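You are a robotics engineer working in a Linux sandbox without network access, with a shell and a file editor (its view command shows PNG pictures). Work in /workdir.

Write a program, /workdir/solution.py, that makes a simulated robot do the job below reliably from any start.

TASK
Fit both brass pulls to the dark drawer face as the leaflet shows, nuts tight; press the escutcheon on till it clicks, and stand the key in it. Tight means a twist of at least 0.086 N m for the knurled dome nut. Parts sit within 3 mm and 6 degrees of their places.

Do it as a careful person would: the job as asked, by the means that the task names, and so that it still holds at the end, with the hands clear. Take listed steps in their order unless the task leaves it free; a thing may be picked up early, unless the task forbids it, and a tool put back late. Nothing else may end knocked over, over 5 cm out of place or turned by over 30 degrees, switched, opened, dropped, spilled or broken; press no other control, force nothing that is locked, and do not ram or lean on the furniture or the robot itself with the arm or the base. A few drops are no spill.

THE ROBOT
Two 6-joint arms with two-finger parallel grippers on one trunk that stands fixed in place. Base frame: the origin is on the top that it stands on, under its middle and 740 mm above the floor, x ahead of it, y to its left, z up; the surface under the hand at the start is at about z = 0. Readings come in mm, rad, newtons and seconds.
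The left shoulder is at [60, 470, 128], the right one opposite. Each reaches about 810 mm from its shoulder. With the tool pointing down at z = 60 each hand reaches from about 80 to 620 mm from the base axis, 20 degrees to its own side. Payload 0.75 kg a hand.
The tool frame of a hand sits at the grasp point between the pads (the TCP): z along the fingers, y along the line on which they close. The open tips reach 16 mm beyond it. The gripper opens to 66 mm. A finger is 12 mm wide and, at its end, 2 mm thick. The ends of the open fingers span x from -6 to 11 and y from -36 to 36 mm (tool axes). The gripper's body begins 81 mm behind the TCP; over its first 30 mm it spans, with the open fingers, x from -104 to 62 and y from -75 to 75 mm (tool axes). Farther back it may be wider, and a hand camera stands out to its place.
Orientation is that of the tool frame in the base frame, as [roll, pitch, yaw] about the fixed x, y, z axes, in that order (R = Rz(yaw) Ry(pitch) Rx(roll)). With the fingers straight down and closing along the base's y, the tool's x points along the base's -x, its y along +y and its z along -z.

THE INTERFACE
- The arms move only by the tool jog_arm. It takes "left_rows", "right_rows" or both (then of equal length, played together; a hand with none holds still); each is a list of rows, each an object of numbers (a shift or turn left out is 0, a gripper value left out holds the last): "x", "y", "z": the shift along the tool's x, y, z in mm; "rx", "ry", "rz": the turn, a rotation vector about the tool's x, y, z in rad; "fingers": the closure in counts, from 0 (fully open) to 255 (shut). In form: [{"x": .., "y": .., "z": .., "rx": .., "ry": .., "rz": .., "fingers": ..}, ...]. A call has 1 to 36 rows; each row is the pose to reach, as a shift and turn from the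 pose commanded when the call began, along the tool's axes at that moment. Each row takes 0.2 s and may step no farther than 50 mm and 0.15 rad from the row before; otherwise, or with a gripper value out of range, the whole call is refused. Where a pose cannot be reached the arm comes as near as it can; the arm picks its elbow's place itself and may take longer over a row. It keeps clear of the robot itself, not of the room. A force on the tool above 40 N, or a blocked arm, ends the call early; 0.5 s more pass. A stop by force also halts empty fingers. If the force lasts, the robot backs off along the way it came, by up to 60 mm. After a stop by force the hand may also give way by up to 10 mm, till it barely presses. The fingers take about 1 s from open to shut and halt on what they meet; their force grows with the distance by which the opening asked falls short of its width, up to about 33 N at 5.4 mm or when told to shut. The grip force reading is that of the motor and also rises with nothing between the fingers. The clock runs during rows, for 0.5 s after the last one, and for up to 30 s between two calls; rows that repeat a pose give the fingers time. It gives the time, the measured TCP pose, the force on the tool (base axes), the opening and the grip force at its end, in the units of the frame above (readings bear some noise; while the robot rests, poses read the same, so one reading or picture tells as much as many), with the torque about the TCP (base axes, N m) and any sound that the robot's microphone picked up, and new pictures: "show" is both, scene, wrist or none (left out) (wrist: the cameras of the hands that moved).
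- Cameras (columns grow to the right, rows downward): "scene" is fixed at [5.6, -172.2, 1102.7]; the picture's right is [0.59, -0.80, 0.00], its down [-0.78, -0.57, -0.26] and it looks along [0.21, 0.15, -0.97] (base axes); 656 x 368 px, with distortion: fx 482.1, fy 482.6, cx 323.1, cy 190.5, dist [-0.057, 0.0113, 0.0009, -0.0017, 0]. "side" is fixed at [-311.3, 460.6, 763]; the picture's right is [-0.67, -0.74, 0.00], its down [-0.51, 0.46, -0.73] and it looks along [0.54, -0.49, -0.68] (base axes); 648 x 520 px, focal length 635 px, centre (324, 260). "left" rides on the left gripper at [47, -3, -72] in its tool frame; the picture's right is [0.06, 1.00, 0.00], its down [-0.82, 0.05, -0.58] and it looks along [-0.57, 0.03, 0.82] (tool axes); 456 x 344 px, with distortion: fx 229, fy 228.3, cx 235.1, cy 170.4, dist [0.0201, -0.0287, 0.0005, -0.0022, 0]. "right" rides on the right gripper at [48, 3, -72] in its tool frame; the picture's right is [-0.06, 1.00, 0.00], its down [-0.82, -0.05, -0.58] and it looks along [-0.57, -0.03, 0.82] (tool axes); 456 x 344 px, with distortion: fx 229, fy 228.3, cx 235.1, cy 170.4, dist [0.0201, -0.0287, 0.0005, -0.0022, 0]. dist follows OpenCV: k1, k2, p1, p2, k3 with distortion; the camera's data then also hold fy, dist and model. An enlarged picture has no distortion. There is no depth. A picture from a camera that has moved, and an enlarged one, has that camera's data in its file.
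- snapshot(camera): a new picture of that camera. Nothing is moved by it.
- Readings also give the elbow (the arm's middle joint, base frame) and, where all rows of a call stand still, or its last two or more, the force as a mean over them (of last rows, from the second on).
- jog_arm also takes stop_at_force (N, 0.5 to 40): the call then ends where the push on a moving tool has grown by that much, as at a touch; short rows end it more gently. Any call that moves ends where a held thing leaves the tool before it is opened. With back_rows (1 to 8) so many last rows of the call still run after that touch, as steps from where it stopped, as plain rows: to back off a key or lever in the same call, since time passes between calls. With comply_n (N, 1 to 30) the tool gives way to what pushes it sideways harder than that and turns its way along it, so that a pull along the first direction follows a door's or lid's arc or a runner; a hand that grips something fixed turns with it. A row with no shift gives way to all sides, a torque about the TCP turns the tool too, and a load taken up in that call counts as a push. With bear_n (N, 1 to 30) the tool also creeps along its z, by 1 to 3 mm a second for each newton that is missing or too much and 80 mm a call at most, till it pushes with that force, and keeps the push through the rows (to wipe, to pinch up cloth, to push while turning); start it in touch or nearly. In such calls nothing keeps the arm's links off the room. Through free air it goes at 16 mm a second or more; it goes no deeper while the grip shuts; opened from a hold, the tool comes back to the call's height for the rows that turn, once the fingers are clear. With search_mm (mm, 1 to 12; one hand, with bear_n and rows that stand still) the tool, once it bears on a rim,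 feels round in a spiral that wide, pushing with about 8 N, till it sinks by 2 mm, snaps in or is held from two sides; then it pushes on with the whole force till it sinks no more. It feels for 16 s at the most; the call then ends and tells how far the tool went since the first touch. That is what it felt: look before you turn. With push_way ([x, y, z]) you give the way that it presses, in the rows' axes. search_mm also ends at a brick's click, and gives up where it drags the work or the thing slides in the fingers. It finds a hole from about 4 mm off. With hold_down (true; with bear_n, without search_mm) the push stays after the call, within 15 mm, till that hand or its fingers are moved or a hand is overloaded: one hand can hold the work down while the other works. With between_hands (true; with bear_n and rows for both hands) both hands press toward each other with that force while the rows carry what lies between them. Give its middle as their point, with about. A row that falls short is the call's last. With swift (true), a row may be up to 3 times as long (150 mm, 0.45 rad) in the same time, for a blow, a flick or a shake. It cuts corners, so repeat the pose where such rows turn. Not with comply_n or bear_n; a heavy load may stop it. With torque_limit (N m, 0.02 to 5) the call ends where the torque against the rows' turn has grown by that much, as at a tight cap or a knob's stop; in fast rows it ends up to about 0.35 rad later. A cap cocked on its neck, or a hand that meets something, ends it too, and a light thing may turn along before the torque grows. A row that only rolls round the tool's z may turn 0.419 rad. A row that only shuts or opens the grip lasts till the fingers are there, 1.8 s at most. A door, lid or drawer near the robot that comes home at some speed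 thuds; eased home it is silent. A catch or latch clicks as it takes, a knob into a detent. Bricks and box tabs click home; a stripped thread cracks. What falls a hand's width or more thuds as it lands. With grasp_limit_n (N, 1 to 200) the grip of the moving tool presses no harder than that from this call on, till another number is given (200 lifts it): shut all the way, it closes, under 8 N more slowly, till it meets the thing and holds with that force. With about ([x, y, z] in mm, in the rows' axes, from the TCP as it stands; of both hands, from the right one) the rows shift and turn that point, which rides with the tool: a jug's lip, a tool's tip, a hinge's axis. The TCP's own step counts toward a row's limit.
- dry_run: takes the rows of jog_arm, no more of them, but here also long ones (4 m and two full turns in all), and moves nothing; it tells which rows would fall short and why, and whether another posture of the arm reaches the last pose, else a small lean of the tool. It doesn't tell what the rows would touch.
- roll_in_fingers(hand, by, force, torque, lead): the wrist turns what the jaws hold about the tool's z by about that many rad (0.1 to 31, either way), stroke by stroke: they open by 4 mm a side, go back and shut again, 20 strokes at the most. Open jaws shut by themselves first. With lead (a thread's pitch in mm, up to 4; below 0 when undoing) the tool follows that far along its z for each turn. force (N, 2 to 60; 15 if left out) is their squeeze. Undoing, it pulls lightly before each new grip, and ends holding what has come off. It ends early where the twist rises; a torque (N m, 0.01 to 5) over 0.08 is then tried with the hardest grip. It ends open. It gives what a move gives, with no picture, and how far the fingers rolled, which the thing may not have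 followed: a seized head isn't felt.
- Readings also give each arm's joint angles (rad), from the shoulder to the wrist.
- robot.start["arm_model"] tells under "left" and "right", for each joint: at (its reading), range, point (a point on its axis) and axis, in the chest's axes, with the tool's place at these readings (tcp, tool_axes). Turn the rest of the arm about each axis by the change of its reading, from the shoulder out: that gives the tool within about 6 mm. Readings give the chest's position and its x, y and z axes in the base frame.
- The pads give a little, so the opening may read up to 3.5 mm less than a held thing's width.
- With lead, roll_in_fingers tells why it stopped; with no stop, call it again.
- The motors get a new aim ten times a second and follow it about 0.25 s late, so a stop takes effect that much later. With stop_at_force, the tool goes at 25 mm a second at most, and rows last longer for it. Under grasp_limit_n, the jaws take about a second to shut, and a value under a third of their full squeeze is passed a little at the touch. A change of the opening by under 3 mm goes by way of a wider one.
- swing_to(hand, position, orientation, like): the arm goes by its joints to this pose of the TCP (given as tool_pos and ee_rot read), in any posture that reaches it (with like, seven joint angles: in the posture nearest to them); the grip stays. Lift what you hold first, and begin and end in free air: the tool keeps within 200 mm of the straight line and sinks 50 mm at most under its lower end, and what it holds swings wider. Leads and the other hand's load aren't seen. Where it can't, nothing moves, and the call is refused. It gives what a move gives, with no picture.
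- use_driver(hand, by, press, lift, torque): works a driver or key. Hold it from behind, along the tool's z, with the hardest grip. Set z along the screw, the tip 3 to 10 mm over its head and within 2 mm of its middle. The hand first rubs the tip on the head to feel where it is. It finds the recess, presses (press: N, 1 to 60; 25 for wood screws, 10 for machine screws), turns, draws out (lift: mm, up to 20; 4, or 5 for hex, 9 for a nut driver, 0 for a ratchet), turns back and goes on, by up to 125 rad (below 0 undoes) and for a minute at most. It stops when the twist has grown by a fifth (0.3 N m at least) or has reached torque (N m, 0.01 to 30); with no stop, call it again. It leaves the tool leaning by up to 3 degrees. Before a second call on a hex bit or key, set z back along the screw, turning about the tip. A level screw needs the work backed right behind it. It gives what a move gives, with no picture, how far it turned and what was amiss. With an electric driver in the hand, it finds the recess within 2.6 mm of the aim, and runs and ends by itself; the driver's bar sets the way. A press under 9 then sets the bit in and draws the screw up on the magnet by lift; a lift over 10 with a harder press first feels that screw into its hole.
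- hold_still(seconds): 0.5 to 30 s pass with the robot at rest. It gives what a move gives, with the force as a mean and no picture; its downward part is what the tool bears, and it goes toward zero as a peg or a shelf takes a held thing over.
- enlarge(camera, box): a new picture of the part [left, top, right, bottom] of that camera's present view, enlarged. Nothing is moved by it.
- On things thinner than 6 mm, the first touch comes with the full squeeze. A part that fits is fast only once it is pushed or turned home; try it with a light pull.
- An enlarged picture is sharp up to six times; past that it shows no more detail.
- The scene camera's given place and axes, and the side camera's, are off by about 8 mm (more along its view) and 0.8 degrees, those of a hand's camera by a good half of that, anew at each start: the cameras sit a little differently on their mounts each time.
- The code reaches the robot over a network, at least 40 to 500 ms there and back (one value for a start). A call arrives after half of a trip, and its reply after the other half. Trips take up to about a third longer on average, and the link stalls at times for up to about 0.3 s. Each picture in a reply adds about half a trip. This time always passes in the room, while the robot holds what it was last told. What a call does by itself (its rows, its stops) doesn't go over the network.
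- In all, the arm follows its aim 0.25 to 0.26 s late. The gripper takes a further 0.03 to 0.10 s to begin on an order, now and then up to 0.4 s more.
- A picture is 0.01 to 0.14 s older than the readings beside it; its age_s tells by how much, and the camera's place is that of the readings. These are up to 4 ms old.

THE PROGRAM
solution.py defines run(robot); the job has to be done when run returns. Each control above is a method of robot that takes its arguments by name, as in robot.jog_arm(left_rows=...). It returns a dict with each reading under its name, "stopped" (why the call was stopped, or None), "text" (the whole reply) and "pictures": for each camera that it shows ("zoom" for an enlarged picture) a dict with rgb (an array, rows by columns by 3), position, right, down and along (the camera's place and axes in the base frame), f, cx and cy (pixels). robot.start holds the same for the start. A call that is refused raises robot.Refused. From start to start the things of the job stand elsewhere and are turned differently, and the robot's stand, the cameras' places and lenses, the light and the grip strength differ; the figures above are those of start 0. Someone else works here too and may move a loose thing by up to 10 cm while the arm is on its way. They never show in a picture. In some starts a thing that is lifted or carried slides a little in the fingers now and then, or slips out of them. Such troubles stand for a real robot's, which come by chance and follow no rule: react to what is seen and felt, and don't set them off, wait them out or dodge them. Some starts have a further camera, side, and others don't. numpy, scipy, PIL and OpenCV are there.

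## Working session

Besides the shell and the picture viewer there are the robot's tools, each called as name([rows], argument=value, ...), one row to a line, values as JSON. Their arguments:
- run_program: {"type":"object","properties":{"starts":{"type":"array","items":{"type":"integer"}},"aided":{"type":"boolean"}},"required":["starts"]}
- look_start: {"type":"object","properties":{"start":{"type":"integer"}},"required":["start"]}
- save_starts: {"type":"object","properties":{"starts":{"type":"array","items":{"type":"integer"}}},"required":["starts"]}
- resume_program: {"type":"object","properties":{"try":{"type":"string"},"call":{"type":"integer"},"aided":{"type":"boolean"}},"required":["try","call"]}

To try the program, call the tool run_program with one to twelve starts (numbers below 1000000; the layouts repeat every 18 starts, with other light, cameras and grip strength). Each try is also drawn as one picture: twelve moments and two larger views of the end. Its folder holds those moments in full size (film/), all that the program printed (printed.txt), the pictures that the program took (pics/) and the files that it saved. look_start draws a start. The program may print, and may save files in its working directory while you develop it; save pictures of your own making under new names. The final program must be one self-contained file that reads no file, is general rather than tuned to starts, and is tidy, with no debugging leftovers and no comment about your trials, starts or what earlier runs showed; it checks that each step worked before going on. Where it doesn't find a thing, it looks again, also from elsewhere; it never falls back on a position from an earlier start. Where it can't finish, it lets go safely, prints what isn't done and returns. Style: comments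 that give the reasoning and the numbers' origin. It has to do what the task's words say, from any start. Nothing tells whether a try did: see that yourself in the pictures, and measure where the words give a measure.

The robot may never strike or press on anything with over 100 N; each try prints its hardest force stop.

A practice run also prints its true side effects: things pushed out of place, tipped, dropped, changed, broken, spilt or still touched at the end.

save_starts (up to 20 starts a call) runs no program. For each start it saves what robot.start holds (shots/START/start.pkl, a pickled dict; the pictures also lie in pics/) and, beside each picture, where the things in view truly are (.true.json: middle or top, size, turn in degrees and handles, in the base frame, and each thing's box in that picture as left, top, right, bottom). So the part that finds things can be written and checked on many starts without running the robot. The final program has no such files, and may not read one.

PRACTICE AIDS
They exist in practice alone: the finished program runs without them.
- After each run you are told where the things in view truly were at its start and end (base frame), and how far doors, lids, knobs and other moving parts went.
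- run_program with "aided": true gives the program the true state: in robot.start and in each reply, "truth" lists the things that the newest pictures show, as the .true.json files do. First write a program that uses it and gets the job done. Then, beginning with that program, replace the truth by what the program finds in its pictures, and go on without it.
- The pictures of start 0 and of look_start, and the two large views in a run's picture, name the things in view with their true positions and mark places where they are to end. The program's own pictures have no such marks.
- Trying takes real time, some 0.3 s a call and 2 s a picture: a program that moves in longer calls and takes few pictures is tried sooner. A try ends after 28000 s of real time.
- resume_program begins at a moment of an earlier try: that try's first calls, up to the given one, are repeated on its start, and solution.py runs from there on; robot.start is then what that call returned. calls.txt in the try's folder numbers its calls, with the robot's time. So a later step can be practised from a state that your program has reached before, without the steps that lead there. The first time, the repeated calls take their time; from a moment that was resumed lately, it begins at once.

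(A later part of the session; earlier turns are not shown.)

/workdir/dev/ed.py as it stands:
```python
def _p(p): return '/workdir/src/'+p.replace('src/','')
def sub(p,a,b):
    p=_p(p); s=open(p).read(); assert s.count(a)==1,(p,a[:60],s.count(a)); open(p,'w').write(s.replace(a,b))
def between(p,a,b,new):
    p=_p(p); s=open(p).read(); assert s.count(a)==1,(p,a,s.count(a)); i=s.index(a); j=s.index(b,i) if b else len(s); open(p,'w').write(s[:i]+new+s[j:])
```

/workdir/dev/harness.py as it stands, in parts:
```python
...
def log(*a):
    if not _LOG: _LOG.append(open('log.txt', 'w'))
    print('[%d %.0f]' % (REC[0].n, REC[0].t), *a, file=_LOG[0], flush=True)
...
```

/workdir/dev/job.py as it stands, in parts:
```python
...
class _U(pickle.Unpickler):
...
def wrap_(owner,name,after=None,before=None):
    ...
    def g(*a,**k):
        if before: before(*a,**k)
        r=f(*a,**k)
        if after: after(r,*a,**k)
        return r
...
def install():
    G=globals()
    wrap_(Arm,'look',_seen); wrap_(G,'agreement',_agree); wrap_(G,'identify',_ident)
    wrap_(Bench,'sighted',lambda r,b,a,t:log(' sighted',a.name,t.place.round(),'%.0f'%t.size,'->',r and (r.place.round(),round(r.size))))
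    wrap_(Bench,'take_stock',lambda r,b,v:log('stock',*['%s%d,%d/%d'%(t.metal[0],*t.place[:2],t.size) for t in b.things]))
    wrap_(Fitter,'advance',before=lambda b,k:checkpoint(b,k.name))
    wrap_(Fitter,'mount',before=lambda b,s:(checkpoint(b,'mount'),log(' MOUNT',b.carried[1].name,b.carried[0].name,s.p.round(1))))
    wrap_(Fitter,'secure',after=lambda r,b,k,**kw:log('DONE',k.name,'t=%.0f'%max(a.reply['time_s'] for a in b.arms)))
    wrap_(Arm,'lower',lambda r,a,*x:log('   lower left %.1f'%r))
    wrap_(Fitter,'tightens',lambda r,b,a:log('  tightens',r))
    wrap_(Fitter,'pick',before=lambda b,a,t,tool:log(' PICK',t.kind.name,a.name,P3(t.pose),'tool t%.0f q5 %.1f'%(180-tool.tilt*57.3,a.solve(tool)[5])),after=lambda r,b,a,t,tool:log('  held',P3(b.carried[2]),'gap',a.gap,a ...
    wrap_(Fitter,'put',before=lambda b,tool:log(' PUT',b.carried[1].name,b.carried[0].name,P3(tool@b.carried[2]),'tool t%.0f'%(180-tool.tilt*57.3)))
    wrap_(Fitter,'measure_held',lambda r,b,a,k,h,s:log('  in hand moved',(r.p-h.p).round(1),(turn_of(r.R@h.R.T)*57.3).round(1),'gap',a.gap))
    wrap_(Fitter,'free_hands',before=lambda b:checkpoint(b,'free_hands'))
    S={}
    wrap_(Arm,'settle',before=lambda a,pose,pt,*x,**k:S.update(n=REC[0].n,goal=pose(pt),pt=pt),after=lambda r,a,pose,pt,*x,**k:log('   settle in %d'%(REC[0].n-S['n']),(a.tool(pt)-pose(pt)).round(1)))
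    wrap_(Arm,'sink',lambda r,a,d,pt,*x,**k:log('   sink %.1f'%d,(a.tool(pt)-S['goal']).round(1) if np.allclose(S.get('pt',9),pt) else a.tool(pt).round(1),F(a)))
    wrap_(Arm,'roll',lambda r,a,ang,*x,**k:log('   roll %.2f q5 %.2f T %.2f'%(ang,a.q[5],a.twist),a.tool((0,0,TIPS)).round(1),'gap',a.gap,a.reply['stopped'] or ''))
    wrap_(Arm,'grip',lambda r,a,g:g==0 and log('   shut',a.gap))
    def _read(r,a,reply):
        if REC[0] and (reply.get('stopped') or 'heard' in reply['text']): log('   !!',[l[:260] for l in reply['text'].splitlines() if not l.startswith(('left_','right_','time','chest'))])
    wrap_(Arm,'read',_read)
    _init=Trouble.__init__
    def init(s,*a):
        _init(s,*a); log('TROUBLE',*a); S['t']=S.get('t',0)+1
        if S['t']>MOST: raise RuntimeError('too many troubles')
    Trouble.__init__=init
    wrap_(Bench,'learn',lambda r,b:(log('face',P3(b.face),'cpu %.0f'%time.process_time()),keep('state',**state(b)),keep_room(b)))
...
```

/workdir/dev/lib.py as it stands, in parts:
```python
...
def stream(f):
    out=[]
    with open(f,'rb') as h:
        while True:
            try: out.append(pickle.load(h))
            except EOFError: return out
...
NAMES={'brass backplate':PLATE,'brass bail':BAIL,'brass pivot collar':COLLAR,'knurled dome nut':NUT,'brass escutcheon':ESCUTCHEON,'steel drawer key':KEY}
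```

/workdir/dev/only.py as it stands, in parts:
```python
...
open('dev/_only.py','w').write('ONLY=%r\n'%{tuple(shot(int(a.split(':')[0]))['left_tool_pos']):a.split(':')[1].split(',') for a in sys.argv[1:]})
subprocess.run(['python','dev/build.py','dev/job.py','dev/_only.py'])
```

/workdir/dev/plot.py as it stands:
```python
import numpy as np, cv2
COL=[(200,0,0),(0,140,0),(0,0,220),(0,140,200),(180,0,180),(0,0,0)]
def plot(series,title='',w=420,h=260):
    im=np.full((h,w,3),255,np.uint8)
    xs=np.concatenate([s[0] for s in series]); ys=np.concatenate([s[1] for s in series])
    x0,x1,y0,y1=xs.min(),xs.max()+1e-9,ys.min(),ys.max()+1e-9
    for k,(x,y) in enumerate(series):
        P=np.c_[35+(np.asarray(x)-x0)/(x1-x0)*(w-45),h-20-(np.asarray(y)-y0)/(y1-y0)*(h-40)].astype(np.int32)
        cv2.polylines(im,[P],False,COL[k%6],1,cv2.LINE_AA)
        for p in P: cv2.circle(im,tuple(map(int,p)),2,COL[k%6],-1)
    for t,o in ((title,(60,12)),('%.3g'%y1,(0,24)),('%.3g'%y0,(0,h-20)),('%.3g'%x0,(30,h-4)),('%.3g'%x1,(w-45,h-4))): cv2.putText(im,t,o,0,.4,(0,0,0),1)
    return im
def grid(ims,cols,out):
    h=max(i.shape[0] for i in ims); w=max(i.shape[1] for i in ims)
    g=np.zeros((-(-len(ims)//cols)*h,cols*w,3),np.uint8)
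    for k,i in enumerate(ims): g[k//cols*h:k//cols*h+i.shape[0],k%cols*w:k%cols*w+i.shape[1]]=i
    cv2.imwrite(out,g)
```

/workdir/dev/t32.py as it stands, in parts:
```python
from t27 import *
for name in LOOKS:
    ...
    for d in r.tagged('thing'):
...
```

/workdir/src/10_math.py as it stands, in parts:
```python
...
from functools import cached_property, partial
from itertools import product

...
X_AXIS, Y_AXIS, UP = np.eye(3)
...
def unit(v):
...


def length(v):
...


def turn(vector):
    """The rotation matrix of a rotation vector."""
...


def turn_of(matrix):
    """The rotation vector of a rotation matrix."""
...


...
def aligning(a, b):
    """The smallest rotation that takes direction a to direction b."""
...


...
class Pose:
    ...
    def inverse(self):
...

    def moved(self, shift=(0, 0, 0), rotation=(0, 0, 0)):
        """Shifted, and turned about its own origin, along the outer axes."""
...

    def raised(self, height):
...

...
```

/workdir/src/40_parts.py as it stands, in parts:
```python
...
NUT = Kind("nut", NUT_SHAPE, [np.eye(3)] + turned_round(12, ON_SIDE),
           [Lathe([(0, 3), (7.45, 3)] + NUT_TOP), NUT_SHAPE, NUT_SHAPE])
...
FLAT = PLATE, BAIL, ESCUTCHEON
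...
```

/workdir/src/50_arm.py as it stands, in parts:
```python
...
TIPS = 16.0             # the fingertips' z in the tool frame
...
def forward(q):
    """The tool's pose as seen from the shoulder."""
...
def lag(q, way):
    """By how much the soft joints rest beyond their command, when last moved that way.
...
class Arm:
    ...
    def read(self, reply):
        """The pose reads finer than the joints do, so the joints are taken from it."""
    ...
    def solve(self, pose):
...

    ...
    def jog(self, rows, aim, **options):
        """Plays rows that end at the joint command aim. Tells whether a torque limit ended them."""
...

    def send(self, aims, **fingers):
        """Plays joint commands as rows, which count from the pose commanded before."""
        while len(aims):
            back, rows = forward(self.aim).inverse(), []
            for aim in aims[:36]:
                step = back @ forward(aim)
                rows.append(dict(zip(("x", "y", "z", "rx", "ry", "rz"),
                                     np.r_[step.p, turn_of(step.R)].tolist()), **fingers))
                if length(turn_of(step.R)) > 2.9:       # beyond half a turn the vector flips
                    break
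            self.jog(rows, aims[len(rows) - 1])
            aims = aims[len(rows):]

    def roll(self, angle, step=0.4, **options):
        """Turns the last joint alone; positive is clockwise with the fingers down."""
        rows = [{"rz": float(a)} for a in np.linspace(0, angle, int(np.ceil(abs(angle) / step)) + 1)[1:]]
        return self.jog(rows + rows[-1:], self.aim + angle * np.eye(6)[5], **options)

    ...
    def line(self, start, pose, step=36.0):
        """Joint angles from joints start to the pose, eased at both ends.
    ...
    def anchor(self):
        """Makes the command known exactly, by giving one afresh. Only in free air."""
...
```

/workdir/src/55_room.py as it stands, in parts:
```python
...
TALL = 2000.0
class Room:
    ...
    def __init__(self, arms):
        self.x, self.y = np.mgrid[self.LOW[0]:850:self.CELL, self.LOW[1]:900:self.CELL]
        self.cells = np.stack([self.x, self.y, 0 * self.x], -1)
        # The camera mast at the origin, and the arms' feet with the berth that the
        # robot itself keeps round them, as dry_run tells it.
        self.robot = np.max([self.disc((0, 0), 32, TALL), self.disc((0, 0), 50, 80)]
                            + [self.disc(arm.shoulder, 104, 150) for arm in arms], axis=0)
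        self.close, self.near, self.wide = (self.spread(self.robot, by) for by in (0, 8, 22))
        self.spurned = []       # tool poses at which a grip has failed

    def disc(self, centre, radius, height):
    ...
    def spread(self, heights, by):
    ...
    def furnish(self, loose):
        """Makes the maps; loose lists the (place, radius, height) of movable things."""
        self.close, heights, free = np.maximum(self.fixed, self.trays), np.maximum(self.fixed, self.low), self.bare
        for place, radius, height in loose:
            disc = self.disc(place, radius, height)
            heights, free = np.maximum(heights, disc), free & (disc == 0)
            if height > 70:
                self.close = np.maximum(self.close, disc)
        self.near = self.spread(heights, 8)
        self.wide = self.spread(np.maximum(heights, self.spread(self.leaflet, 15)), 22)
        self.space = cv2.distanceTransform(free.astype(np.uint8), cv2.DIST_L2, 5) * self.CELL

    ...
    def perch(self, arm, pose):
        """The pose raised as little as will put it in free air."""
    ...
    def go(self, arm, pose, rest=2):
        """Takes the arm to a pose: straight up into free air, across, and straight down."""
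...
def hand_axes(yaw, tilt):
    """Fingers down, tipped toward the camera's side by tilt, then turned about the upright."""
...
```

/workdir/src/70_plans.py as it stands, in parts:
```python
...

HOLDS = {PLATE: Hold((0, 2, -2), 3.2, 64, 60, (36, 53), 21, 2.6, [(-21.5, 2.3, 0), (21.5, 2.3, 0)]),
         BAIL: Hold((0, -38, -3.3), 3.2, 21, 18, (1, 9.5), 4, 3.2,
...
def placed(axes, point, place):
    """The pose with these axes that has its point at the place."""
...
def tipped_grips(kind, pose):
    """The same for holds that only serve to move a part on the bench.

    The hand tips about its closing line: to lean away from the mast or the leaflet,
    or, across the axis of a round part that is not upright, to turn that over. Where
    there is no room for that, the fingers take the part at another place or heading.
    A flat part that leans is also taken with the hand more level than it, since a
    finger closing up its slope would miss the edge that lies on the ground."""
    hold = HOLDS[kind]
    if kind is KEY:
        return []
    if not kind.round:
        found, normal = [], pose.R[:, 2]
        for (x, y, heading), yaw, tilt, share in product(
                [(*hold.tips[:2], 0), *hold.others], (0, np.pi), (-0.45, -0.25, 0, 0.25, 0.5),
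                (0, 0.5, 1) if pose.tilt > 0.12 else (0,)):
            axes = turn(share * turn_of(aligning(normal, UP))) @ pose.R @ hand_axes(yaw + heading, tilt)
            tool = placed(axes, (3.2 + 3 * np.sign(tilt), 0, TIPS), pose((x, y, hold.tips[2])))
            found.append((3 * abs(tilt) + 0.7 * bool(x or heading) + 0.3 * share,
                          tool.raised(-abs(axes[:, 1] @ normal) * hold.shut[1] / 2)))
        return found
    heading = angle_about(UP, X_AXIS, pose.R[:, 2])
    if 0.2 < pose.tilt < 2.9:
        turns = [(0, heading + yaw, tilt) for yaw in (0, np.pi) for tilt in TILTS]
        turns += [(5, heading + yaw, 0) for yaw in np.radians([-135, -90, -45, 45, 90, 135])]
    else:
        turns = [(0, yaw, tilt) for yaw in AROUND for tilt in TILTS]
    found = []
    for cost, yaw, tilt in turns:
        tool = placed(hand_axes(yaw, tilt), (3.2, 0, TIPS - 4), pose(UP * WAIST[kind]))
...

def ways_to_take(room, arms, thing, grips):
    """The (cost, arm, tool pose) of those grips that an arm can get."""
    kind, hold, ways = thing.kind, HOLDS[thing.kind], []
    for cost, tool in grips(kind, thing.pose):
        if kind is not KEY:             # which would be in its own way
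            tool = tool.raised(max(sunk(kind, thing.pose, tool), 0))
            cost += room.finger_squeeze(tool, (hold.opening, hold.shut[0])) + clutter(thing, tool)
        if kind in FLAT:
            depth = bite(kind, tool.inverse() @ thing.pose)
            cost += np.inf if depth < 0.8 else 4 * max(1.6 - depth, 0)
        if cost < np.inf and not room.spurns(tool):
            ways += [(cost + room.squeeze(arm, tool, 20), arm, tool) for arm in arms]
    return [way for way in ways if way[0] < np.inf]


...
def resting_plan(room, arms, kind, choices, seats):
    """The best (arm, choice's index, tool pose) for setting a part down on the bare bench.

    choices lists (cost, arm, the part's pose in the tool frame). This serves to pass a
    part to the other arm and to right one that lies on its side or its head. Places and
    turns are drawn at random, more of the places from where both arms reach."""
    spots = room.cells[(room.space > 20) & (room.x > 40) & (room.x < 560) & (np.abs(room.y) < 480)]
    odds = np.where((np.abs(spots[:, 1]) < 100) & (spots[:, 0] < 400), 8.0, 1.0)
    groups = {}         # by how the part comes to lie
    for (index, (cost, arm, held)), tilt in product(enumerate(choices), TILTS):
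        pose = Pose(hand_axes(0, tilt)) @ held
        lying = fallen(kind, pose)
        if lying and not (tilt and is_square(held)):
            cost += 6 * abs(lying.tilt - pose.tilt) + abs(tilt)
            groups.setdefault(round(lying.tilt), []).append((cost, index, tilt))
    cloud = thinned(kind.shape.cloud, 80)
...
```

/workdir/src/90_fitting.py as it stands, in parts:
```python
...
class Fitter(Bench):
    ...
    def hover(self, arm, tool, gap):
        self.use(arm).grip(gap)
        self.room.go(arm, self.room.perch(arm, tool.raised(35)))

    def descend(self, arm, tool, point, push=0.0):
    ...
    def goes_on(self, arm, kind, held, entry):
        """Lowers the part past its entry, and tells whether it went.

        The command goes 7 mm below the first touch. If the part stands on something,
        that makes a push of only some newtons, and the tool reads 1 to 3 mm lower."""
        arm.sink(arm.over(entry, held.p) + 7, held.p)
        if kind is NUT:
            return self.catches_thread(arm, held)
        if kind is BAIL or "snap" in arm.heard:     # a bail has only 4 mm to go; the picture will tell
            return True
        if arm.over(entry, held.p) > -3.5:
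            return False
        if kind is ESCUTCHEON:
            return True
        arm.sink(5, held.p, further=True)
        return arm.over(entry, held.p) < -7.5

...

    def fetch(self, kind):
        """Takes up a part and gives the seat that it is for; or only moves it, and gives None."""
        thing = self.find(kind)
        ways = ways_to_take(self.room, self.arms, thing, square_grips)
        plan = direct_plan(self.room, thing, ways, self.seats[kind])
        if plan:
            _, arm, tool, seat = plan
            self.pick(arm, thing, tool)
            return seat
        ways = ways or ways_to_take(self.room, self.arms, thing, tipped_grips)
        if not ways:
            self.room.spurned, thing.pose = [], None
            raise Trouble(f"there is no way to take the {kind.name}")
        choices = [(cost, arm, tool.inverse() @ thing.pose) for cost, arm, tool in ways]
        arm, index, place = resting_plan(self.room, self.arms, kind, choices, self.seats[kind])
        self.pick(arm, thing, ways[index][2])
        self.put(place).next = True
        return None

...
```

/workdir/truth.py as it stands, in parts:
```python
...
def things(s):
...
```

```bash
cd /workdir && cat dev/d1.py; cat runs/020_start5/log.txt | cut -c1-170 | head -60; python - <<'EOF'
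import sys; sys.path.insert(0,'dev')
from lib import *
from truth import things
for s in range(18):
    for t in things(s):
        if t['name'] in NAMES and NAMES[t['name']] in FLAT:
            d=np.array(t['centre'][:2])-(60,470)
            if length(d)<215: print(s,t['name'],t['centre'],'r %.0f dir %.0f yaw %.0f'%(length(d),np.degrees(np.arctan2(d[1],d[0])),t['yaw']))
EOF
```

```text
def run(robot):
    robot=REC[0]=Rec(robot)
    arms=[Arm(robot,'left'),Arm(robot,'right')]; room=Room(arms)
    for a in arms: a.anchor(); room.go(a,fanned(a,*PARKED))
    def dry(a,poses):
        back=forward(a.aim).inverse(); rows=[]
        for p in poses:
            st=back@p.moved(-a.shoulder); rows.append(dict(zip(("x","y","z","rx","ry","rz"),np.r_[st.p,turn_of(st.R)].tolist())))
        r=robot.dry_run(**{a.name+'_rows':rows}); return r
    a=arms[1]
    for hd in (0,60):
      for z in (14,60):
        for roll in (0,.8,1.57,2.4,-1.57):
            for tilt in (0,.3,-.3):
                if hd and (tilt or z>20): continue
                yaw=np.radians(hd)
                poses=[Pose(hand_axes(yaw+roll,tilt),(*(a.shoulder[:2]+r*np.array([np.cos(yaw),np.sin(yaw)])),z)) for r in range(245,65,-5)]
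                r=dry(a,poses); log('foot',hd,z,roll,tilt,r['text'][:600].replace('\n',' / ')); keep('dry',what='foot',args=(hd,z,roll,tilt),text=r['text'],poses=[(p.R,p.p) for p in poses],r={k:v for k,v in r.items() if k!='text'})
    for way in (0,-.8,.8):
        for roll in (0,.8,1.57,2.4,-.8,-1.57,-2.4):
            poses=[Pose(hand_axes(1.4+roll,0),(r*np.cos(way),r*np.sin(way),14)) for r in range(245,65,-5)]
            r=dry(a,poses); log('mast',way,roll,r['text'][:600].replace('\n',' / ')); keep('dry',what='mast',args=(way,roll),text=r['text'],poses=[(p.R,p.p) for p in poses],r={k:v for k,v in r.items() if k!='text'})
[5 10] foot 0 14 0 0 right hand would fall short: row 19, 20, 21, 22, 23, 24, 25, 26, 27, 28, 29, 30, 31, 32, 33, 34, 35, 36 (row 19: the arm would meet the robot's body;
[6 10] foot 0 14 0 0.3 right hand would fall short: row 27, 28, 29, 30, 31, 32, 33, 34, 35, 36 (row 27: the arm would meet the robot's body; short by 6.0 mm and 0.0 rad; 
[7 10] foot 0 14 0 -0.3 right hand would fall short: row 13, 14, 15, 16, 17, 18, 19, 20, 21, 22, 23, 24, 25, 26, 27, 28, 29, 30, 31, 32, 33, 34, 35, 36 (row 13: the arm w
[8 10] foot 0 14 0.8 0 right hand would fall short: row 17, 18, 19, 20, 21, 22, 23, 24, 25, 26, 27, 28, 29, 30, 31, 32, 33, 34, 35, 36 (row 17: the arm would meet the rob
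[9 10] foot 0 14 0.8 0.3 right hand would fall short: row 19, 20, 21, 22, 23, 24, 25, 26, 27, 28, 29, 30, 31, 32, 33, 34, 35, 36 (row 19: the arm would meet the robot's b
[10 10] foot 0 14 0.8 -0.3 right hand would fall short: row 13, 14, 15, 16, 17, 18, 19, 20, 21, 22, 23, 24, 25, 26, 27, 28, 29, 30, 31, 32, 33, 34, 35, 36 (row 13: the ar
[11 10] foot 0 14 1.57 0 right hand would fall short: row 17, 18, 19, 20, 21, 22, 23, 24, 25, 26, 27, 28, 29, 30, 31, 32, 33, 34, 35, 36 (row 17: the arm would meet the r
[12 10] foot 0 14 1.57 0.3 right hand would fall short: row 14, 15, 16, 17, 18, 19, 20, 21, 22, 23, 24, 25, 26, 27, 28, 29, 30, 31, 32, 33, 34, 35, 36 (row 14: the arm wo
[13 10] foot 0 14 1.57 -0.3 right hand would fall short: row 14, 15, 16, 17, 18, 19, 20, 21, 22, 23, 24, 25, 26, 27, 28, 29, 30, 31, 32, 33, 34, 35, 36 (row 14: the arm w
[14 10] foot 0 14 2.4 0 right hand would fall short: row 17, 18, 19, 20, 21, 22, 23, 24, 25, 26, 27, 28, 29, 30, 31, 32, 33, 34, 35, 36 (row 17: the arm would meet the ro
[15 10] foot 0 14 2.4 0.3 right hand would fall short: row 10, 11, 12, 13, 14, 15, 16, 17, 18, 19, 20, 21, 22, 23, 24, 25, 26, 27, 28, 29, 30, 31, 32, 33, 34, 35, 36 (row
[16 10] foot 0 14 2.4 -0.3 right hand would fall short: row 19, 20, 21, 22, 23, 24, 25, 26, 27, 28, 29, 30, 31, 32, 33, 34, 35, 36 (row 19: the arm would meet the robot's
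[17 10] foot 0 14 -1.57 0 right hand would fall short: row 17, 18, 19, 20, 21, 22, 23, 24, 25, 26, 27, 28, 29, 30, 31, 32, 33, 34, 35, 36 (row 17: the arm would meet the 
[18 10] foot 0 14 -1.57 0.3 right hand would fall short: row 14, 15, 16, 17, 18, 19, 20, 21, 22, 23, 24, 25, 26, 27, 28, 29, 30, 31, 32, 33, 34, 35, 36 (row 14: the arm w
[19 10] foot 0 14 -1.57 -0.3 right hand would fall short: row 14, 15, 16, 17, 18, 19, 20, 21, 22, 23, 24, 25, 26, 27, 28, 29, 30, 31, 32, 33, 34, 35, 36 (row 14: the arm 
[20 10] foot 0 60 0 0 right hand would fall short: row 26, 27, 28, 29, 30, 31, 32, 33, 34, 35, 36 (row 26: the arm would meet the robot's body; short by 7.0 mm and 0.0 ra
[21 10] foot 0 60 0 0.3 right hand would fall short: row 26, 27, 28, 29, 30, 31, 32, 33, 34, 35, 36 (row 26: the arm would meet the robot's body; short by 5.0 mm and 0.0 
[22 10] foot 0 60 0 -0.3 right hand would fall short: row 24, 25, 26, 27, 28, 29, 30, 31, 32, 33, 34, 35, 36 (row 24: the arm would meet the robot's body; short by 5.0 mm
[23 10] foot 0 60 0.8 0 right hand would fall short: row 20, 21, 22, 23, 24, 25, 26, 27, 28, 29, 30, 31, 32, 33, 34, 35, 36 (row 20: the arm would meet the robot's body; 
[24 10] foot 0 60 0.8 0.3 right hand would fall short: row 21, 22, 23, 24, 25, 26, 27, 28, 29, 30, 31, 32, 33, 34, 35, 36 (row 21: the arm would meet the robot's body; sh
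[25 10] foot 0 60 0.8 -0.3 right hand would fall short: row 18, 19, 20, 21, 22, 23, 24, 25, 26, 27, 28, 29, 30, 31, 32, 33, 34, 35, 36 (row 18: the arm would meet the rob
[26 10] foot 0 60 1.57 0 right hand would fall short: row 18, 19, 20, 21, 22, 23, 24, 25, 26, 27, 28, 29, 30, 31, 32, 33, 34, 35, 36 (row 18: the arm would meet the robot
[27 10] foot 0 60 1.57 0.3 right hand would fall short: row 18, 19, 20, 21, 22, 23, 24, 25, 26, 27, 28, 29, 30, 31, 32, 33, 34, 35, 36 (row 18: the arm would meet the rob
[28 10] foot 0 60 1.57 -0.3 right hand would fall short: row 18, 19, 20, 21, 22, 23, 24, 25, 26, 27, 28, 29, 30, 31, 32, 33, 34, 35, 36 (row 18: the arm would meet the ro
[29 10] foot 0 60 2.4 0 right hand would fall short: row 19, 20, 21, 22, 23, 24, 25, 26, 27, 28, 29, 30, 31, 32, 33, 34, 35, 36 (row 19: the arm would meet the robot's bo
[30 10] foot 0 60 2.4 0.3 right hand would fall short: row 17, 18, 19, 20, 21, 22, 23, 24, 25, 26, 27, 28, 29, 30, 31, 32, 33, 34, 35, 36 (row 17: the arm would meet the 
[31 10] foot 0 60 2.4 -0.3 right hand would fall short: row 21, 22, 23, 24, 25, 26, 27, 28, 29, 30, 31, 32, 33, 34, 35, 36 (row 21: the arm would meet the robot's body; s
[32 10] foot 0 60 -1.57 0 right hand would fall short: row 18, 19, 20, 21, 22, 23, 24, 25, 26, 27, 28, 29, 30, 31, 32, 33, 34, 35, 36 (row 18: the arm would meet the robo
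[33 10] foot 0 60 -1.57 0.3 right hand would fall short: row 18, 19, 20, 21, 22, 23, 24, 25, 26, 27, 28, 29, 30, 31, 32, 33, 34, 35, 36 (row 18: the arm would meet the ro
[34 10] foot 0 60 -1.57 -0.3 right hand would fall short: row 18, 19, 20, 21, 22, 23, 24, 25, 26, 27, 28, 29, 30, 31, 32, 33, 34, 35, 36 (row 18: the arm would meet the r
[35 10] foot 60 14 0 0 right hand would fall short: row 22, 23, 24, 25, 26, 27, 28, 29, 30, 31, 32, 33, 34, 35, 36 (row 22: the arm would meet the robot's body; short by 
[36 10] foot 60 14 0.8 0 right hand would fall short: row 19, 20, 21, 22, 23, 24, 25, 26, 27, 28, 29, 30, 31, 32, 33, 34, 35, 36 (row 19: the arm would meet the robot's b
[37 10] foot 60 14 1.57 0 right hand would fall short: row 16, 17, 18, 19, 20, 21, 22, 23, 24, 25, 26, 27, 28, 29, 30, 31, 32, 33, 34, 35, 36 (row 16: the arm would meet 
[38 10] foot 60 14 2.4 0 right hand would fall short: row 1, 2, 3, 4, 5, 6, 7, 8, 9, 10, 11, 12, 13, 14, 15, 16, 17, 18, 19, 20, 21, 22, 23, 24, 25, 26, 27, 28, 29, 30, 3
[39 10] foot 60 14 -1.57 0 right hand would fall short: row 16, 17, 18, 19, 20, 21, 22, 23, 24, 25, 26, 27, 28, 29, 30, 31, 32, 33, 34, 35, 36 (row 16: the arm would meet
[40 10] mast 0 0 right hand would fall short: row 29, 30, 31, 32, 33, 34, 35, 36 (row 29: the arm would meet the robot's body; short by 8.0 mm and 0.0 rad; no clear postu
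[41 10] mast 0 0.8 right hand would fall short: row 29, 30, 31, 32, 33, 34, 35, 36 (row 29: the arm would meet the robot's body; short by 4.0 mm and 0.0 rad; no clear pos
[42 10] mast 0 1.57 right hand would fall short: row 26, 27, 28, 29, 30, 31, 32, 33, 34, 35, 36 (row 26: the arm would meet the robot's body; short by 3.0 mm and 0.0 rad;
[43 10] mast 0 2.4 right hand would fall short: row 1, 2, 3, 4, 5, 6, 7, 8, 9, 10, 11, 12, 13, 14, 15, 16, 17, 18, 19, 20, 21, 22, 23, 24, 25, 26, 27, 28, 29, 30, 31, 32,
[44 10] mast 0 -0.8 right hand would fall short: row 34, 35, 36 (row 34: the arm would meet the robot's body; short by 7.0 mm and 0.0 rad; no clear posture reaches the la
[45 10] mast 0 -1.57 right hand would fall short: row 33, 34, 35, 36 (row 33: the arm would meet the robot's body; short by 5.0 mm and 0.0 rad; no clear posture reaches t
[46 10] mast 0 -2.4 right hand would fall short: row 29, 30, 31, 32, 33, 34, 35, 36 (row 29: the arm would meet the robot's body; short by 5.0 mm and 0.0 rad; no clear po
[47 10] mast -0.8 0 right hand would fall short: row 29, 30, 31, 32, 33, 34, 35, 36 (row 29: the arm would meet the robot's body; short by 5.0 mm and 0.0 rad; no clear po
[48 10] mast -0.8 0.8 right hand would fall short: row 26, 27, 28, 29, 30, 31, 32, 33, 34, 35, 36 (row 26: the arm would meet the robot's body; short by 6.0 mm and 0.0 ra
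[49 10] mast -0.8 1.57 right hand would fall short: row 33, 34, 35, 36 (row 33: the arm would meet the robot's body; short by 7.0 mm and 0.0 rad; no clear posture reaches
[50 10] mast -0.8 2.4 right hand would fall short: row 1, 2, 3, 4, 5, 6, 7, 8, 9, 10, 11, 12, 13, 14, 15, 16, 17, 18, 19, 20, 21, 22, 23, 24, 25, 26, 27, 28, 29, 30, 31, 
[51 10] mast -0.8 -0.8 right hand would fall short: row 29, 30, 31, 32, 33, 34, 35, 36 (row 29: the arm would meet the robot's body; short by 8.0 mm and 0.0 rad; no clear
[52 10] mast -0.8 -1.57 right hand would fall short: row 33, 34, 35, 36 (row 33: the arm would meet the robot's body; short by 4.0 mm and 0.0 rad; no clear posture reache
[53 10] mast -0.8 -2.4 right hand would fall short: row 33, 34, 35, 36 (row 33: the arm would meet the robot's body; short by 3.0 mm and 0.0 rad; no clear posture reaches
[54 10] mast 0.8 0 right hand would fall short: row 1, 2, 3, 4, 5, 6, 7, 8, 9, 10, 11, 12, 13, 14, 34, 35, 36 (row 1: joint 2 at its end (1 is at the shoulder); short by 
[55 10] mast 0.8 0.8 right hand would fall short: row 1, 2, 3, 4, 5, 6, 7, 8, 9, 10, 11, 12, 13, 14, 29, 30, 31, 32, 33, 34, 35, 36 (row 1: joint 2 at its end (1 is at th
[56 10] mast 0.8 1.57 right hand would fall short: row 1, 2, 3, 4, 5, 6, 7, 8, 9, 10, 11, 12, 13, 14, 29, 30, 31, 32, 33, 34, 35, 36 (row 1: joint 2 at its end (1 is at t
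[57 10] mast 0.8 2.4 right hand would fall short: row 1, 2, 3, 4, 5, 6, 7, 8, 9, 10, 11, 12, 13, 14, 15, 16, 17, 18, 19, 20, 21, 22, 23, 24, 25, 26, 27, 28, 29, 30, 31, 3
[58 10] mast 0.8 -0.8 right hand would fall short: row 1, 2, 3, 4, 5, 6, 7, 8, 9, 10, 11, 12, 13, 14, 33, 34, 35, 36 (row 1: the arm is stretched; short by 74.0 mm and 0.
[59 10] mast 0.8 -1.57 right hand would fall short: row 1, 2, 3, 4, 5, 6, 7, 8, 9, 10, 11, 12, 13, 14, 30, 31, 32, 33, 34, 35, 36 (row 1: joint 2 at its end (1 is at the 
[60 10] mast 0.8 -2.4 right hand would fall short: row 1, 2, 3, 4, 5, 6, 7, 8, 9, 10, 11, 12, 13, 14, 29, 30, 31, 32, 33, 34, 35, 36 (row 1: joint 2 at its end (1 is at t
0 brass bail [193.0, 348.0, 3.0] r 180 dir -43 yaw 79
2 brass backplate [233.0, 416.0, 22.0] r 181 dir -17 yaw -80
4 brass bail [176.0, 335.0, 3.0] r 178 dir -49 yaw -17
5 brass backplate [222.0, 371.0, 22.0] r 190 dir -31 yaw -99
6 brass bail [188.0, 298.0, 3.0] r 214 dir -53 yaw -104
9 brass backplate [222.0, 435.0, 22.0] r 166 dir -12 yaw -90
9 brass bail [107.0, 293.0, 3.0] r 183 dir -75 yaw 91
10 brass bail [182.0, 300.0, 3.0] r 209 dir -54 yaw 129
12 brass bail [227.0, 344.0, 15.0] r 209 dir -37 yaw -36
13 brass bail [198.0, 389.0, 3.0] r 160 dir -30 yaw -90
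14 brass bail [186.0, 353.0, 6.0] r 172 dir -43 yaw -151
15 brass backplate [272.0, 435.0, 22.0] r 215 dir -9 yaw -90
15 brass bail [183.0, 306.0, 3.0] r 205 dir -53 yaw 20
16 brass backplate [222.0, 485.0, 22.0] r 163 dir 5 yaw -90
16 brass bail [137.0, 310.0, 3.0] r 178 dir -64 yaw 100
17 brass backplate [222.0, 335.0, 22.0] r 211 dir -40 yaw -90
```

```bash
cd /workdir && python - <<'EOF'
import sys; sys.path.insert(0,'dev')
from lib import *
D=[d for d in stream('runs/020_start5/data.pkl') if d['tag']=='dry']; d=D[6]; print({k:str(v)[:200] for k,v in d['r'].items()}); print(d['text'][:330],'...',d['text'][-260:])
EOF
```

```text
{'stopped': 'None', 'right hand would fall short': "row 17, 18, 19, 20, 21, 22, 23, 24, 25, 26, 27, 28, 29, 30, 31, 32, 33, 34, 35, 36 (row 17: the arm would meet the robot's body; short by 7.0 mm and 0.0 rad; no clear posture reaches the last pose fro", 'pictures': '{}'}
right hand would fall short: row 17, 18, 19, 20, 21, 22, 23, 24, 25, 26, 27, 28, 29, 30, 31, 32, 33, 34, 35, 36 (row 17: the arm would meet the robot's body; short by 7.0 mm and 0.0 rad; no clear posture reaches the last pose from here) ... right hand would fall short: row 17, 18, 19, 20, 21, 22, 23, 24, 25, 26, 27, 28, 29, 30, 31, 32, 33, 34, 35, 36 (row 17: the arm would meet the robot's body; short by 7.0 mm and 0.0 rad; no clear posture reaches the last pose from here)
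```

```bash
cd /workdir && python - <<'EOF'
import sys; sys.path.insert(0,'dev')
from ed import *
A='50_arm.py'
between(A,'    def send(self','    def roll(','''    def row(self, aim):
        """A joint command as a row, which counts from the pose commanded before."""
        step = forward(self.aim).inverse() @ forward(aim)
        return dict(zip(("x", "y", "z", "rx", "ry", "rz"), np.r_[step.p, turn_of(step.R)].tolist()))

    def send(self, aims, **fingers):
        """Plays joint commands, in as few calls as will hold them."""
        while len(aims):
            rows = []
            for aim in aims[:36]:
                rows.append(self.row(aim) | fingers)
                if length([rows[-1][axis] for axis in ("rx", "ry", "rz")]) > 2.9:
                    break       # beyond half a turn the vector flips
            self.jog(rows, aims[len(rows) - 1])
            aims = aims[len(rows):]

    def is_allowed(self, pose):
        """Whether the robot lets the hand go there. It keeps it up to 200 mm from its own foot."""
        out = (pose.p - self.shoulder) * (1, 1, 0)
        if length(out) > 215:
            return True
        # The dry run keeps quiet about a pose that is missed by up to 4 mm.
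        q = self.solve(pose.moved(-4 * unit(out)))
        rows = [self.row(aim) for aim in np.linspace(self.aim, q - lag(q, 0), 5)[1:]]
        short = self.robot.dry_run(**{self.name + "_rows": rows}).get(self.name + " hand would fall short", "")
        return str(len(rows)) not in short.split("(")[0]

''')
R='55_room.py'
between(R,"        # The camera mast at the origin, and","        self.spurned",'''        # The camera mast at the origin, and the arms' feet. The robot itself keeps
        # a wider berth round those, as dry_run tells it.
        self.robot = np.max([self.disc((0, 0), 32, TALL), self.disc((0, 0), 50, 80)]
                            + [self.disc(arm.shoulder, radius, height) for arm in arms
                               for radius, height in ((102, 30), (70, 85), (48, 170))], axis=0)
        self.berth = np.max([self.disc(arm.shoulder, 90, 150) for arm in arms], axis=0)
        self.close, self.near = self.robot, self.spread(self.robot, 8)
        self.wide = self.spread(np.maximum(self.robot, self.berth), 22)
''')
sub(R,"self.spread(np.maximum(heights, self.spread(self.leaflet, 15)), 22)","self.spread(np.max([heights, self.berth, self.spread(self.leaflet, 15)], axis=0), 22)")
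P='70_plans.py'
sub(P,"(36, 53), 21, 2.6, [(-21.5, 2.3, 0), (21.5, 2.3, 0)]),","(26, 53), 21, 2.6,\n                     [(-21.5, 2.3, 0), (21.5, 2.3, 0), (-43, 1.4, 0), (43, 1.4, 0)]),")
between(P,"        found, normal = [], pose.R[:, 2]","        return found\n    heading",'''        found, normal = [], pose.R[:, 2]
        tips = [(tilt, 0) for tilt in (-0.45, -0.25, 0, 0.25, 0.5)] + [(0, lean) for lean in (-0.2, -0.13, 0.13, 0.2)]
        for (x, y, heading), yaw, (tilt, lean), share in product(
                [(*hold.tips[:2], 0), *hold.others], (0, np.pi), tips, (0, 0.5, 1) if pose.tilt > 0.12 else (0,)):
            axes = (turn(share * turn_of(aligning(normal, UP))) @ pose.R
                    @ hand_axes(yaw + heading, tilt) @ turn(X_AXIS * lean))
            tool = placed(axes, (3.2 + 3 * np.sign(tilt), 0, TIPS), pose((x, y, hold.tips[2])))
            found.append((3 * abs(tilt) + 6 * abs(lean) + abs(x) / 30 + 0.3 * share,
                          tool.raised(-abs(axes[:, 1] @ normal) * hold.shut[1] / 2)))
''')
sub(P,'''    there is no room for that, the fingers take the part at another place or heading.
''','''    there is no room for that, the fingers take the part at another place or heading,
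    or the hand leans a little along its closing line.
''')
sub(P,"def ways_to_take(room, arms, thing, grips):\n    \"\"\"The (cost, arm, tool pose) of those grips that an arm can get.\"\"\"",
      "def ways_to_take(room, arms, thing, grips):\n    \"\"\"The (cost, arm, tool pose) of those grips that an arm can get, the best first.\"\"\"")
sub(P,"    return [way for way in ways if way[0] < np.inf]","    return sorted((way for way in ways if way[0] < np.inf), key=lambda way: way[0])")
sub(P,"(np.abs(room.y) < 480)]","(np.abs(room.y) < 480)\n                       & (np.min([np.hypot(room.x - arm.shoulder[0], room.y - arm.shoulder[1]) for arm in arms], 0) > 230)]")
F='90_fitting.py'
sub(F,'''        self.room.go(arm, self.room.perch(arm, tool.raised(35)))
''','''        self.room.go(arm, self.room.perch(arm, tool.raised(35)), rest=0)
        arm.anchor()
''')
sub(F,'''        if kind is NUT:
            arm.anchor()
''','')
sub(F,'''    def fetch(self, kind):''','''    def ways(self, thing, grips):
        """The best two dozen ways to take a thing that the robot allows."""
        ways = ways_to_take(self.room, self.arms, thing, grips)
        return list(islice((way for way in ways if way[1].is_allowed(way[2])), 24))

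    def fetch(self, kind):''')
sub(F,"ways = ways_to_take(self.room, self.arms, thing, square_grips)","ways = self.ways(thing, square_grips)")
sub(F,"ways = ways or ways_to_take(self.room, self.arms, thing, tipped_grips)","ways = ways or self.ways(thing, tipped_grips)")
sub('10_math.py','import product','import islice, product')
EOF
python dev/t32.py | cut -c1-100 | grep -v " sq "
```

```text
start16 bac t23 low8 TIP 95  | 0.6 l t-0 b1.8 at [ -0.   5. -10.] | 0.7 l t-0 b1.8 at [ -0.   5. -10
_start3 bac t21 low9 TIP 101  | 0.6 l t-0 b1.9 at [-0.  5. -9.] | 0.6 l t-0 b1.9 at [-0.  5. -9.]
_start3 bai t16 low1 TIP 173  | 0.8 l t8 b1.7 at [ -0. -38.  -2.] | 0.8 l t8 b1.7 at [ -0. -38.  -2.
start12 bac t23 low9 TIP 96  | 0.6 l t-0 b1.8 at [ -0.   5. -10.] | 0.6 l t-0 b1.8 at [ -0.   5. -10
start13 bai t3 low1 TIP 27  | 2.5 l t17 b1.4 at [ 31. -22.  -2.] | 3.8 l t3 b3.3 at [ 17. -38.  -3.]
start13 bac t23 low8 TIP 104  | 0.6 l t-0 b1.8 at [ -0.   5. -10.] | 0.7 l t-0 b1.8 at [ -0.   5. -1
start13 bac t18 low8 TIP 97  | 0.8 l t-0 b1.9 at [ 0.  4. -8.] | 0.9 l t-0 b1.9 at [ 0.  4. -8.]
start15 esc t15 low9 TIP 32  | 0.2 r t15 b2.8 at [-0. -0. -1.] | 0.3 r t15 b2.8 at [ 0.  0. -1.]
```

```bash
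cd /workdir && python - <<'EOF'
import sys; sys.path.insert(0,'dev')
from ed import *
F='90_fitting.py'
sub(F,'''        """The best two dozen ways to take a thing that the robot allows."""
        ways = ways_to_take(self.room, self.arms, thing, grips)
        return list(islice((way for way in ways if way[1].is_allowed(way[2])), 24))
''','''        return [(cost, arm, tool) for cost, arm, tool in ways_to_take(self.room, self.arms, thing, grips)
                if arm.is_allowed(tool)]
''')
sub('10_math.py','import islice, product','import product')
P='70_plans.py'
sub(P,"that an arm can get, the best first.","that an arm can get.")
sub(P,"    return sorted((way for way in ways if way[0] < np.inf), key=lambda way: way[0])","    return [way for way in ways if way[0] < np.inf]")
s=open('dev/job.py').read()
s=s.replace("    wrap_(Arm,'lower',","    wrap_(Fitter,'ways',lambda r,b,t,g:(len(r)<2 or g is tipped_grips) and log('  ways',g.__name__,len(r),'best %.1f'%min([w[0] for w in r]+[99])))\n    wrap_(Arm,'lower',")
open('dev/job.py','w').write(s)
EOF
(python dev/t27.py 0 4 & python dev/t27.py 4 8; wait) 2>&1 | cut -c1-420; python dev/only.py 16:bac 13:bac,bai
```

```text
-- 015_start9 [269.62  54.29]
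ba:l8.9 ba:l10.9 ba:l7.7 ba:l7.4 co:r6.7 co:r6.7 <co r t0(-0)>155,12 t0(-0)> co:l3.3 co:l2.6 nu:r3.5 nu:r3.7 <nu r t0(-0)>172,10 t0(-0)> nu:l3.4 nu:l8.6 <es r t0(-0)>148,-2 t0(-0)> es:l3.0 ke:r8.5(t11) 17s
-- 014_start16 [259.9  104.47]
ba:l8.9 ba:l9.9 ba:l3.5 ba:l10.8 co:r6.8 [NOWAY put [  45. -176.   17.]] <co r t180(36)>57,-180 t90(40)> <co r t90(36)>395,-80 t0(40)> co:r4.3 <co r t0(-0)>130,-32 t0(-0)> co:l4.9 co:l4.5 nu:r3.8 <nu l t0(14)>130,75 t0(14)> nu:l3.2 <nu r t0(-0)>132,-12 t0(-0)> nu:l4.9 nu:l5.3 <es r t0(-0)>144,36 t0(-0)> es:l3.4 ke:r9.4(t26) 42s
-- 015_start12 [312.3  107.17]
ba:l5.6 ba:l10.0 ba:l3.5 ba:l4.4 <co r t0(14)>190,-47 t0(14)> co:r2.7 <co r t0(-0)>160,-7 t0(-0)> co:l3.4 <co r t0(-0)>135,12 t0(-0)> co:l4.9 co:l5.2 nu:r6.9 nu:l5.4 <nu r t0(36)>197,90 t0(36)> nu:l3.3 nu:l5.8 <es r t0(-0)>177,9 t0(-0)> es:l4.0 ke:r10.0(t32) 34s
-- 015_start2 [265.57  52.84]
ba:l5.8 ba:l13.8 ba:l6.7 ba:l5.2 co:r5.6 <co r t0(32)>125,95 t0(32)> co:l3.0 co:r8.0 co:l5.6 <nu r t90(40)>150,-27 t0(36)> nu:r2.8 nu:r2.5 <nu r t0(-0)>160,7 t0(-0)> nu:l3.5 nu:l3.8 es:r6.8 ke:r8.5(t11) 30s
-- 015_start13 [322.94   5.23]
ba:l5.6 <ba l t21(21)>155,2 t0(-0)> ba:r4.2 <ba l t3(3)>210,53 t0(-0)> ba:l2.7 <ba l t3(3)>181,-1 t0(-0)> ba:r3.7 <co r t90(-0)>157,-25 t90(-0)> <co l t90(36)>217,22 t0(40)> co:l2.5 co:r3.8 co:r6.2 <co r t0(14)>202,42 t0(14)> co:l3.3 nu:r5.2 nu:r10.2 <nu r t0(-0)>190,0 t0(-0)> nu:l3.5 nu:l4.5 es:r7.3 ke:r8.2(t11) 40s
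-- 015_start3 [320.96   1.15]
ba:l5.8 <ba l t21(21)>193,-5 t0(-0)> ba:r3.5 ba:l5.3 <ba l t3(3)>206,-12 t0(-0)> ba:r3.2 <co r t90(14)>214,-47 t90(14)> <co l t90(36)>220,37 t0(40)> co:l2.3 co:r8.2 co:r3.9 <co r t90(-0)>171,11 t90(-0)> <co l t90(36)>220,52 t0(40)> co:l2.9 nu:r7.0 nu:r3.6 nu:l5.1 <nu r t0(-0)>210,5 t0(-0)> nu:l4.0 es:r9.6 ke:r8.1(t-0) 39s
-- 015_start15 [317.92  55.95]
ba:l5.9 <ba l t0(-0)>161,-46 t0(-0)> ba:r3.6 ba:l4.4 ba:r4.3 co:r4.4 co:r8.4 <co r t0(-0)>190,-5 t0(-0)> co:l3.7 co:l6.0 nu:r6.5 nu:l3.7 <nu r t90(32)>225,5 t0(40)> nu:r2.6 <nu l t0(36)>230,35 t0(36)> nu:l4.1 <es r t13(13)>202,3 t0(-0)> es:l3.0 ke:r9.0(t20) 24s
-- 015_start4 [316.41  11.8 ]
ba:l5.9 <ba l t0(-0)>198,9 t0(-0)> ba:r3.4 ba:l8.7 <ba l t26(26)>211,6 t0(-0)> ba:r3.1 co:r4.9 co:r4.7 co:l9.3 co:l5.4 nu:r4.5 nu:r6.2 <nu r t0(14)>195,87 t0(14)> nu:l2.9 nu:l8.8 es:r6.2 ke:r8.2(t11) 15s
2453 lines
```

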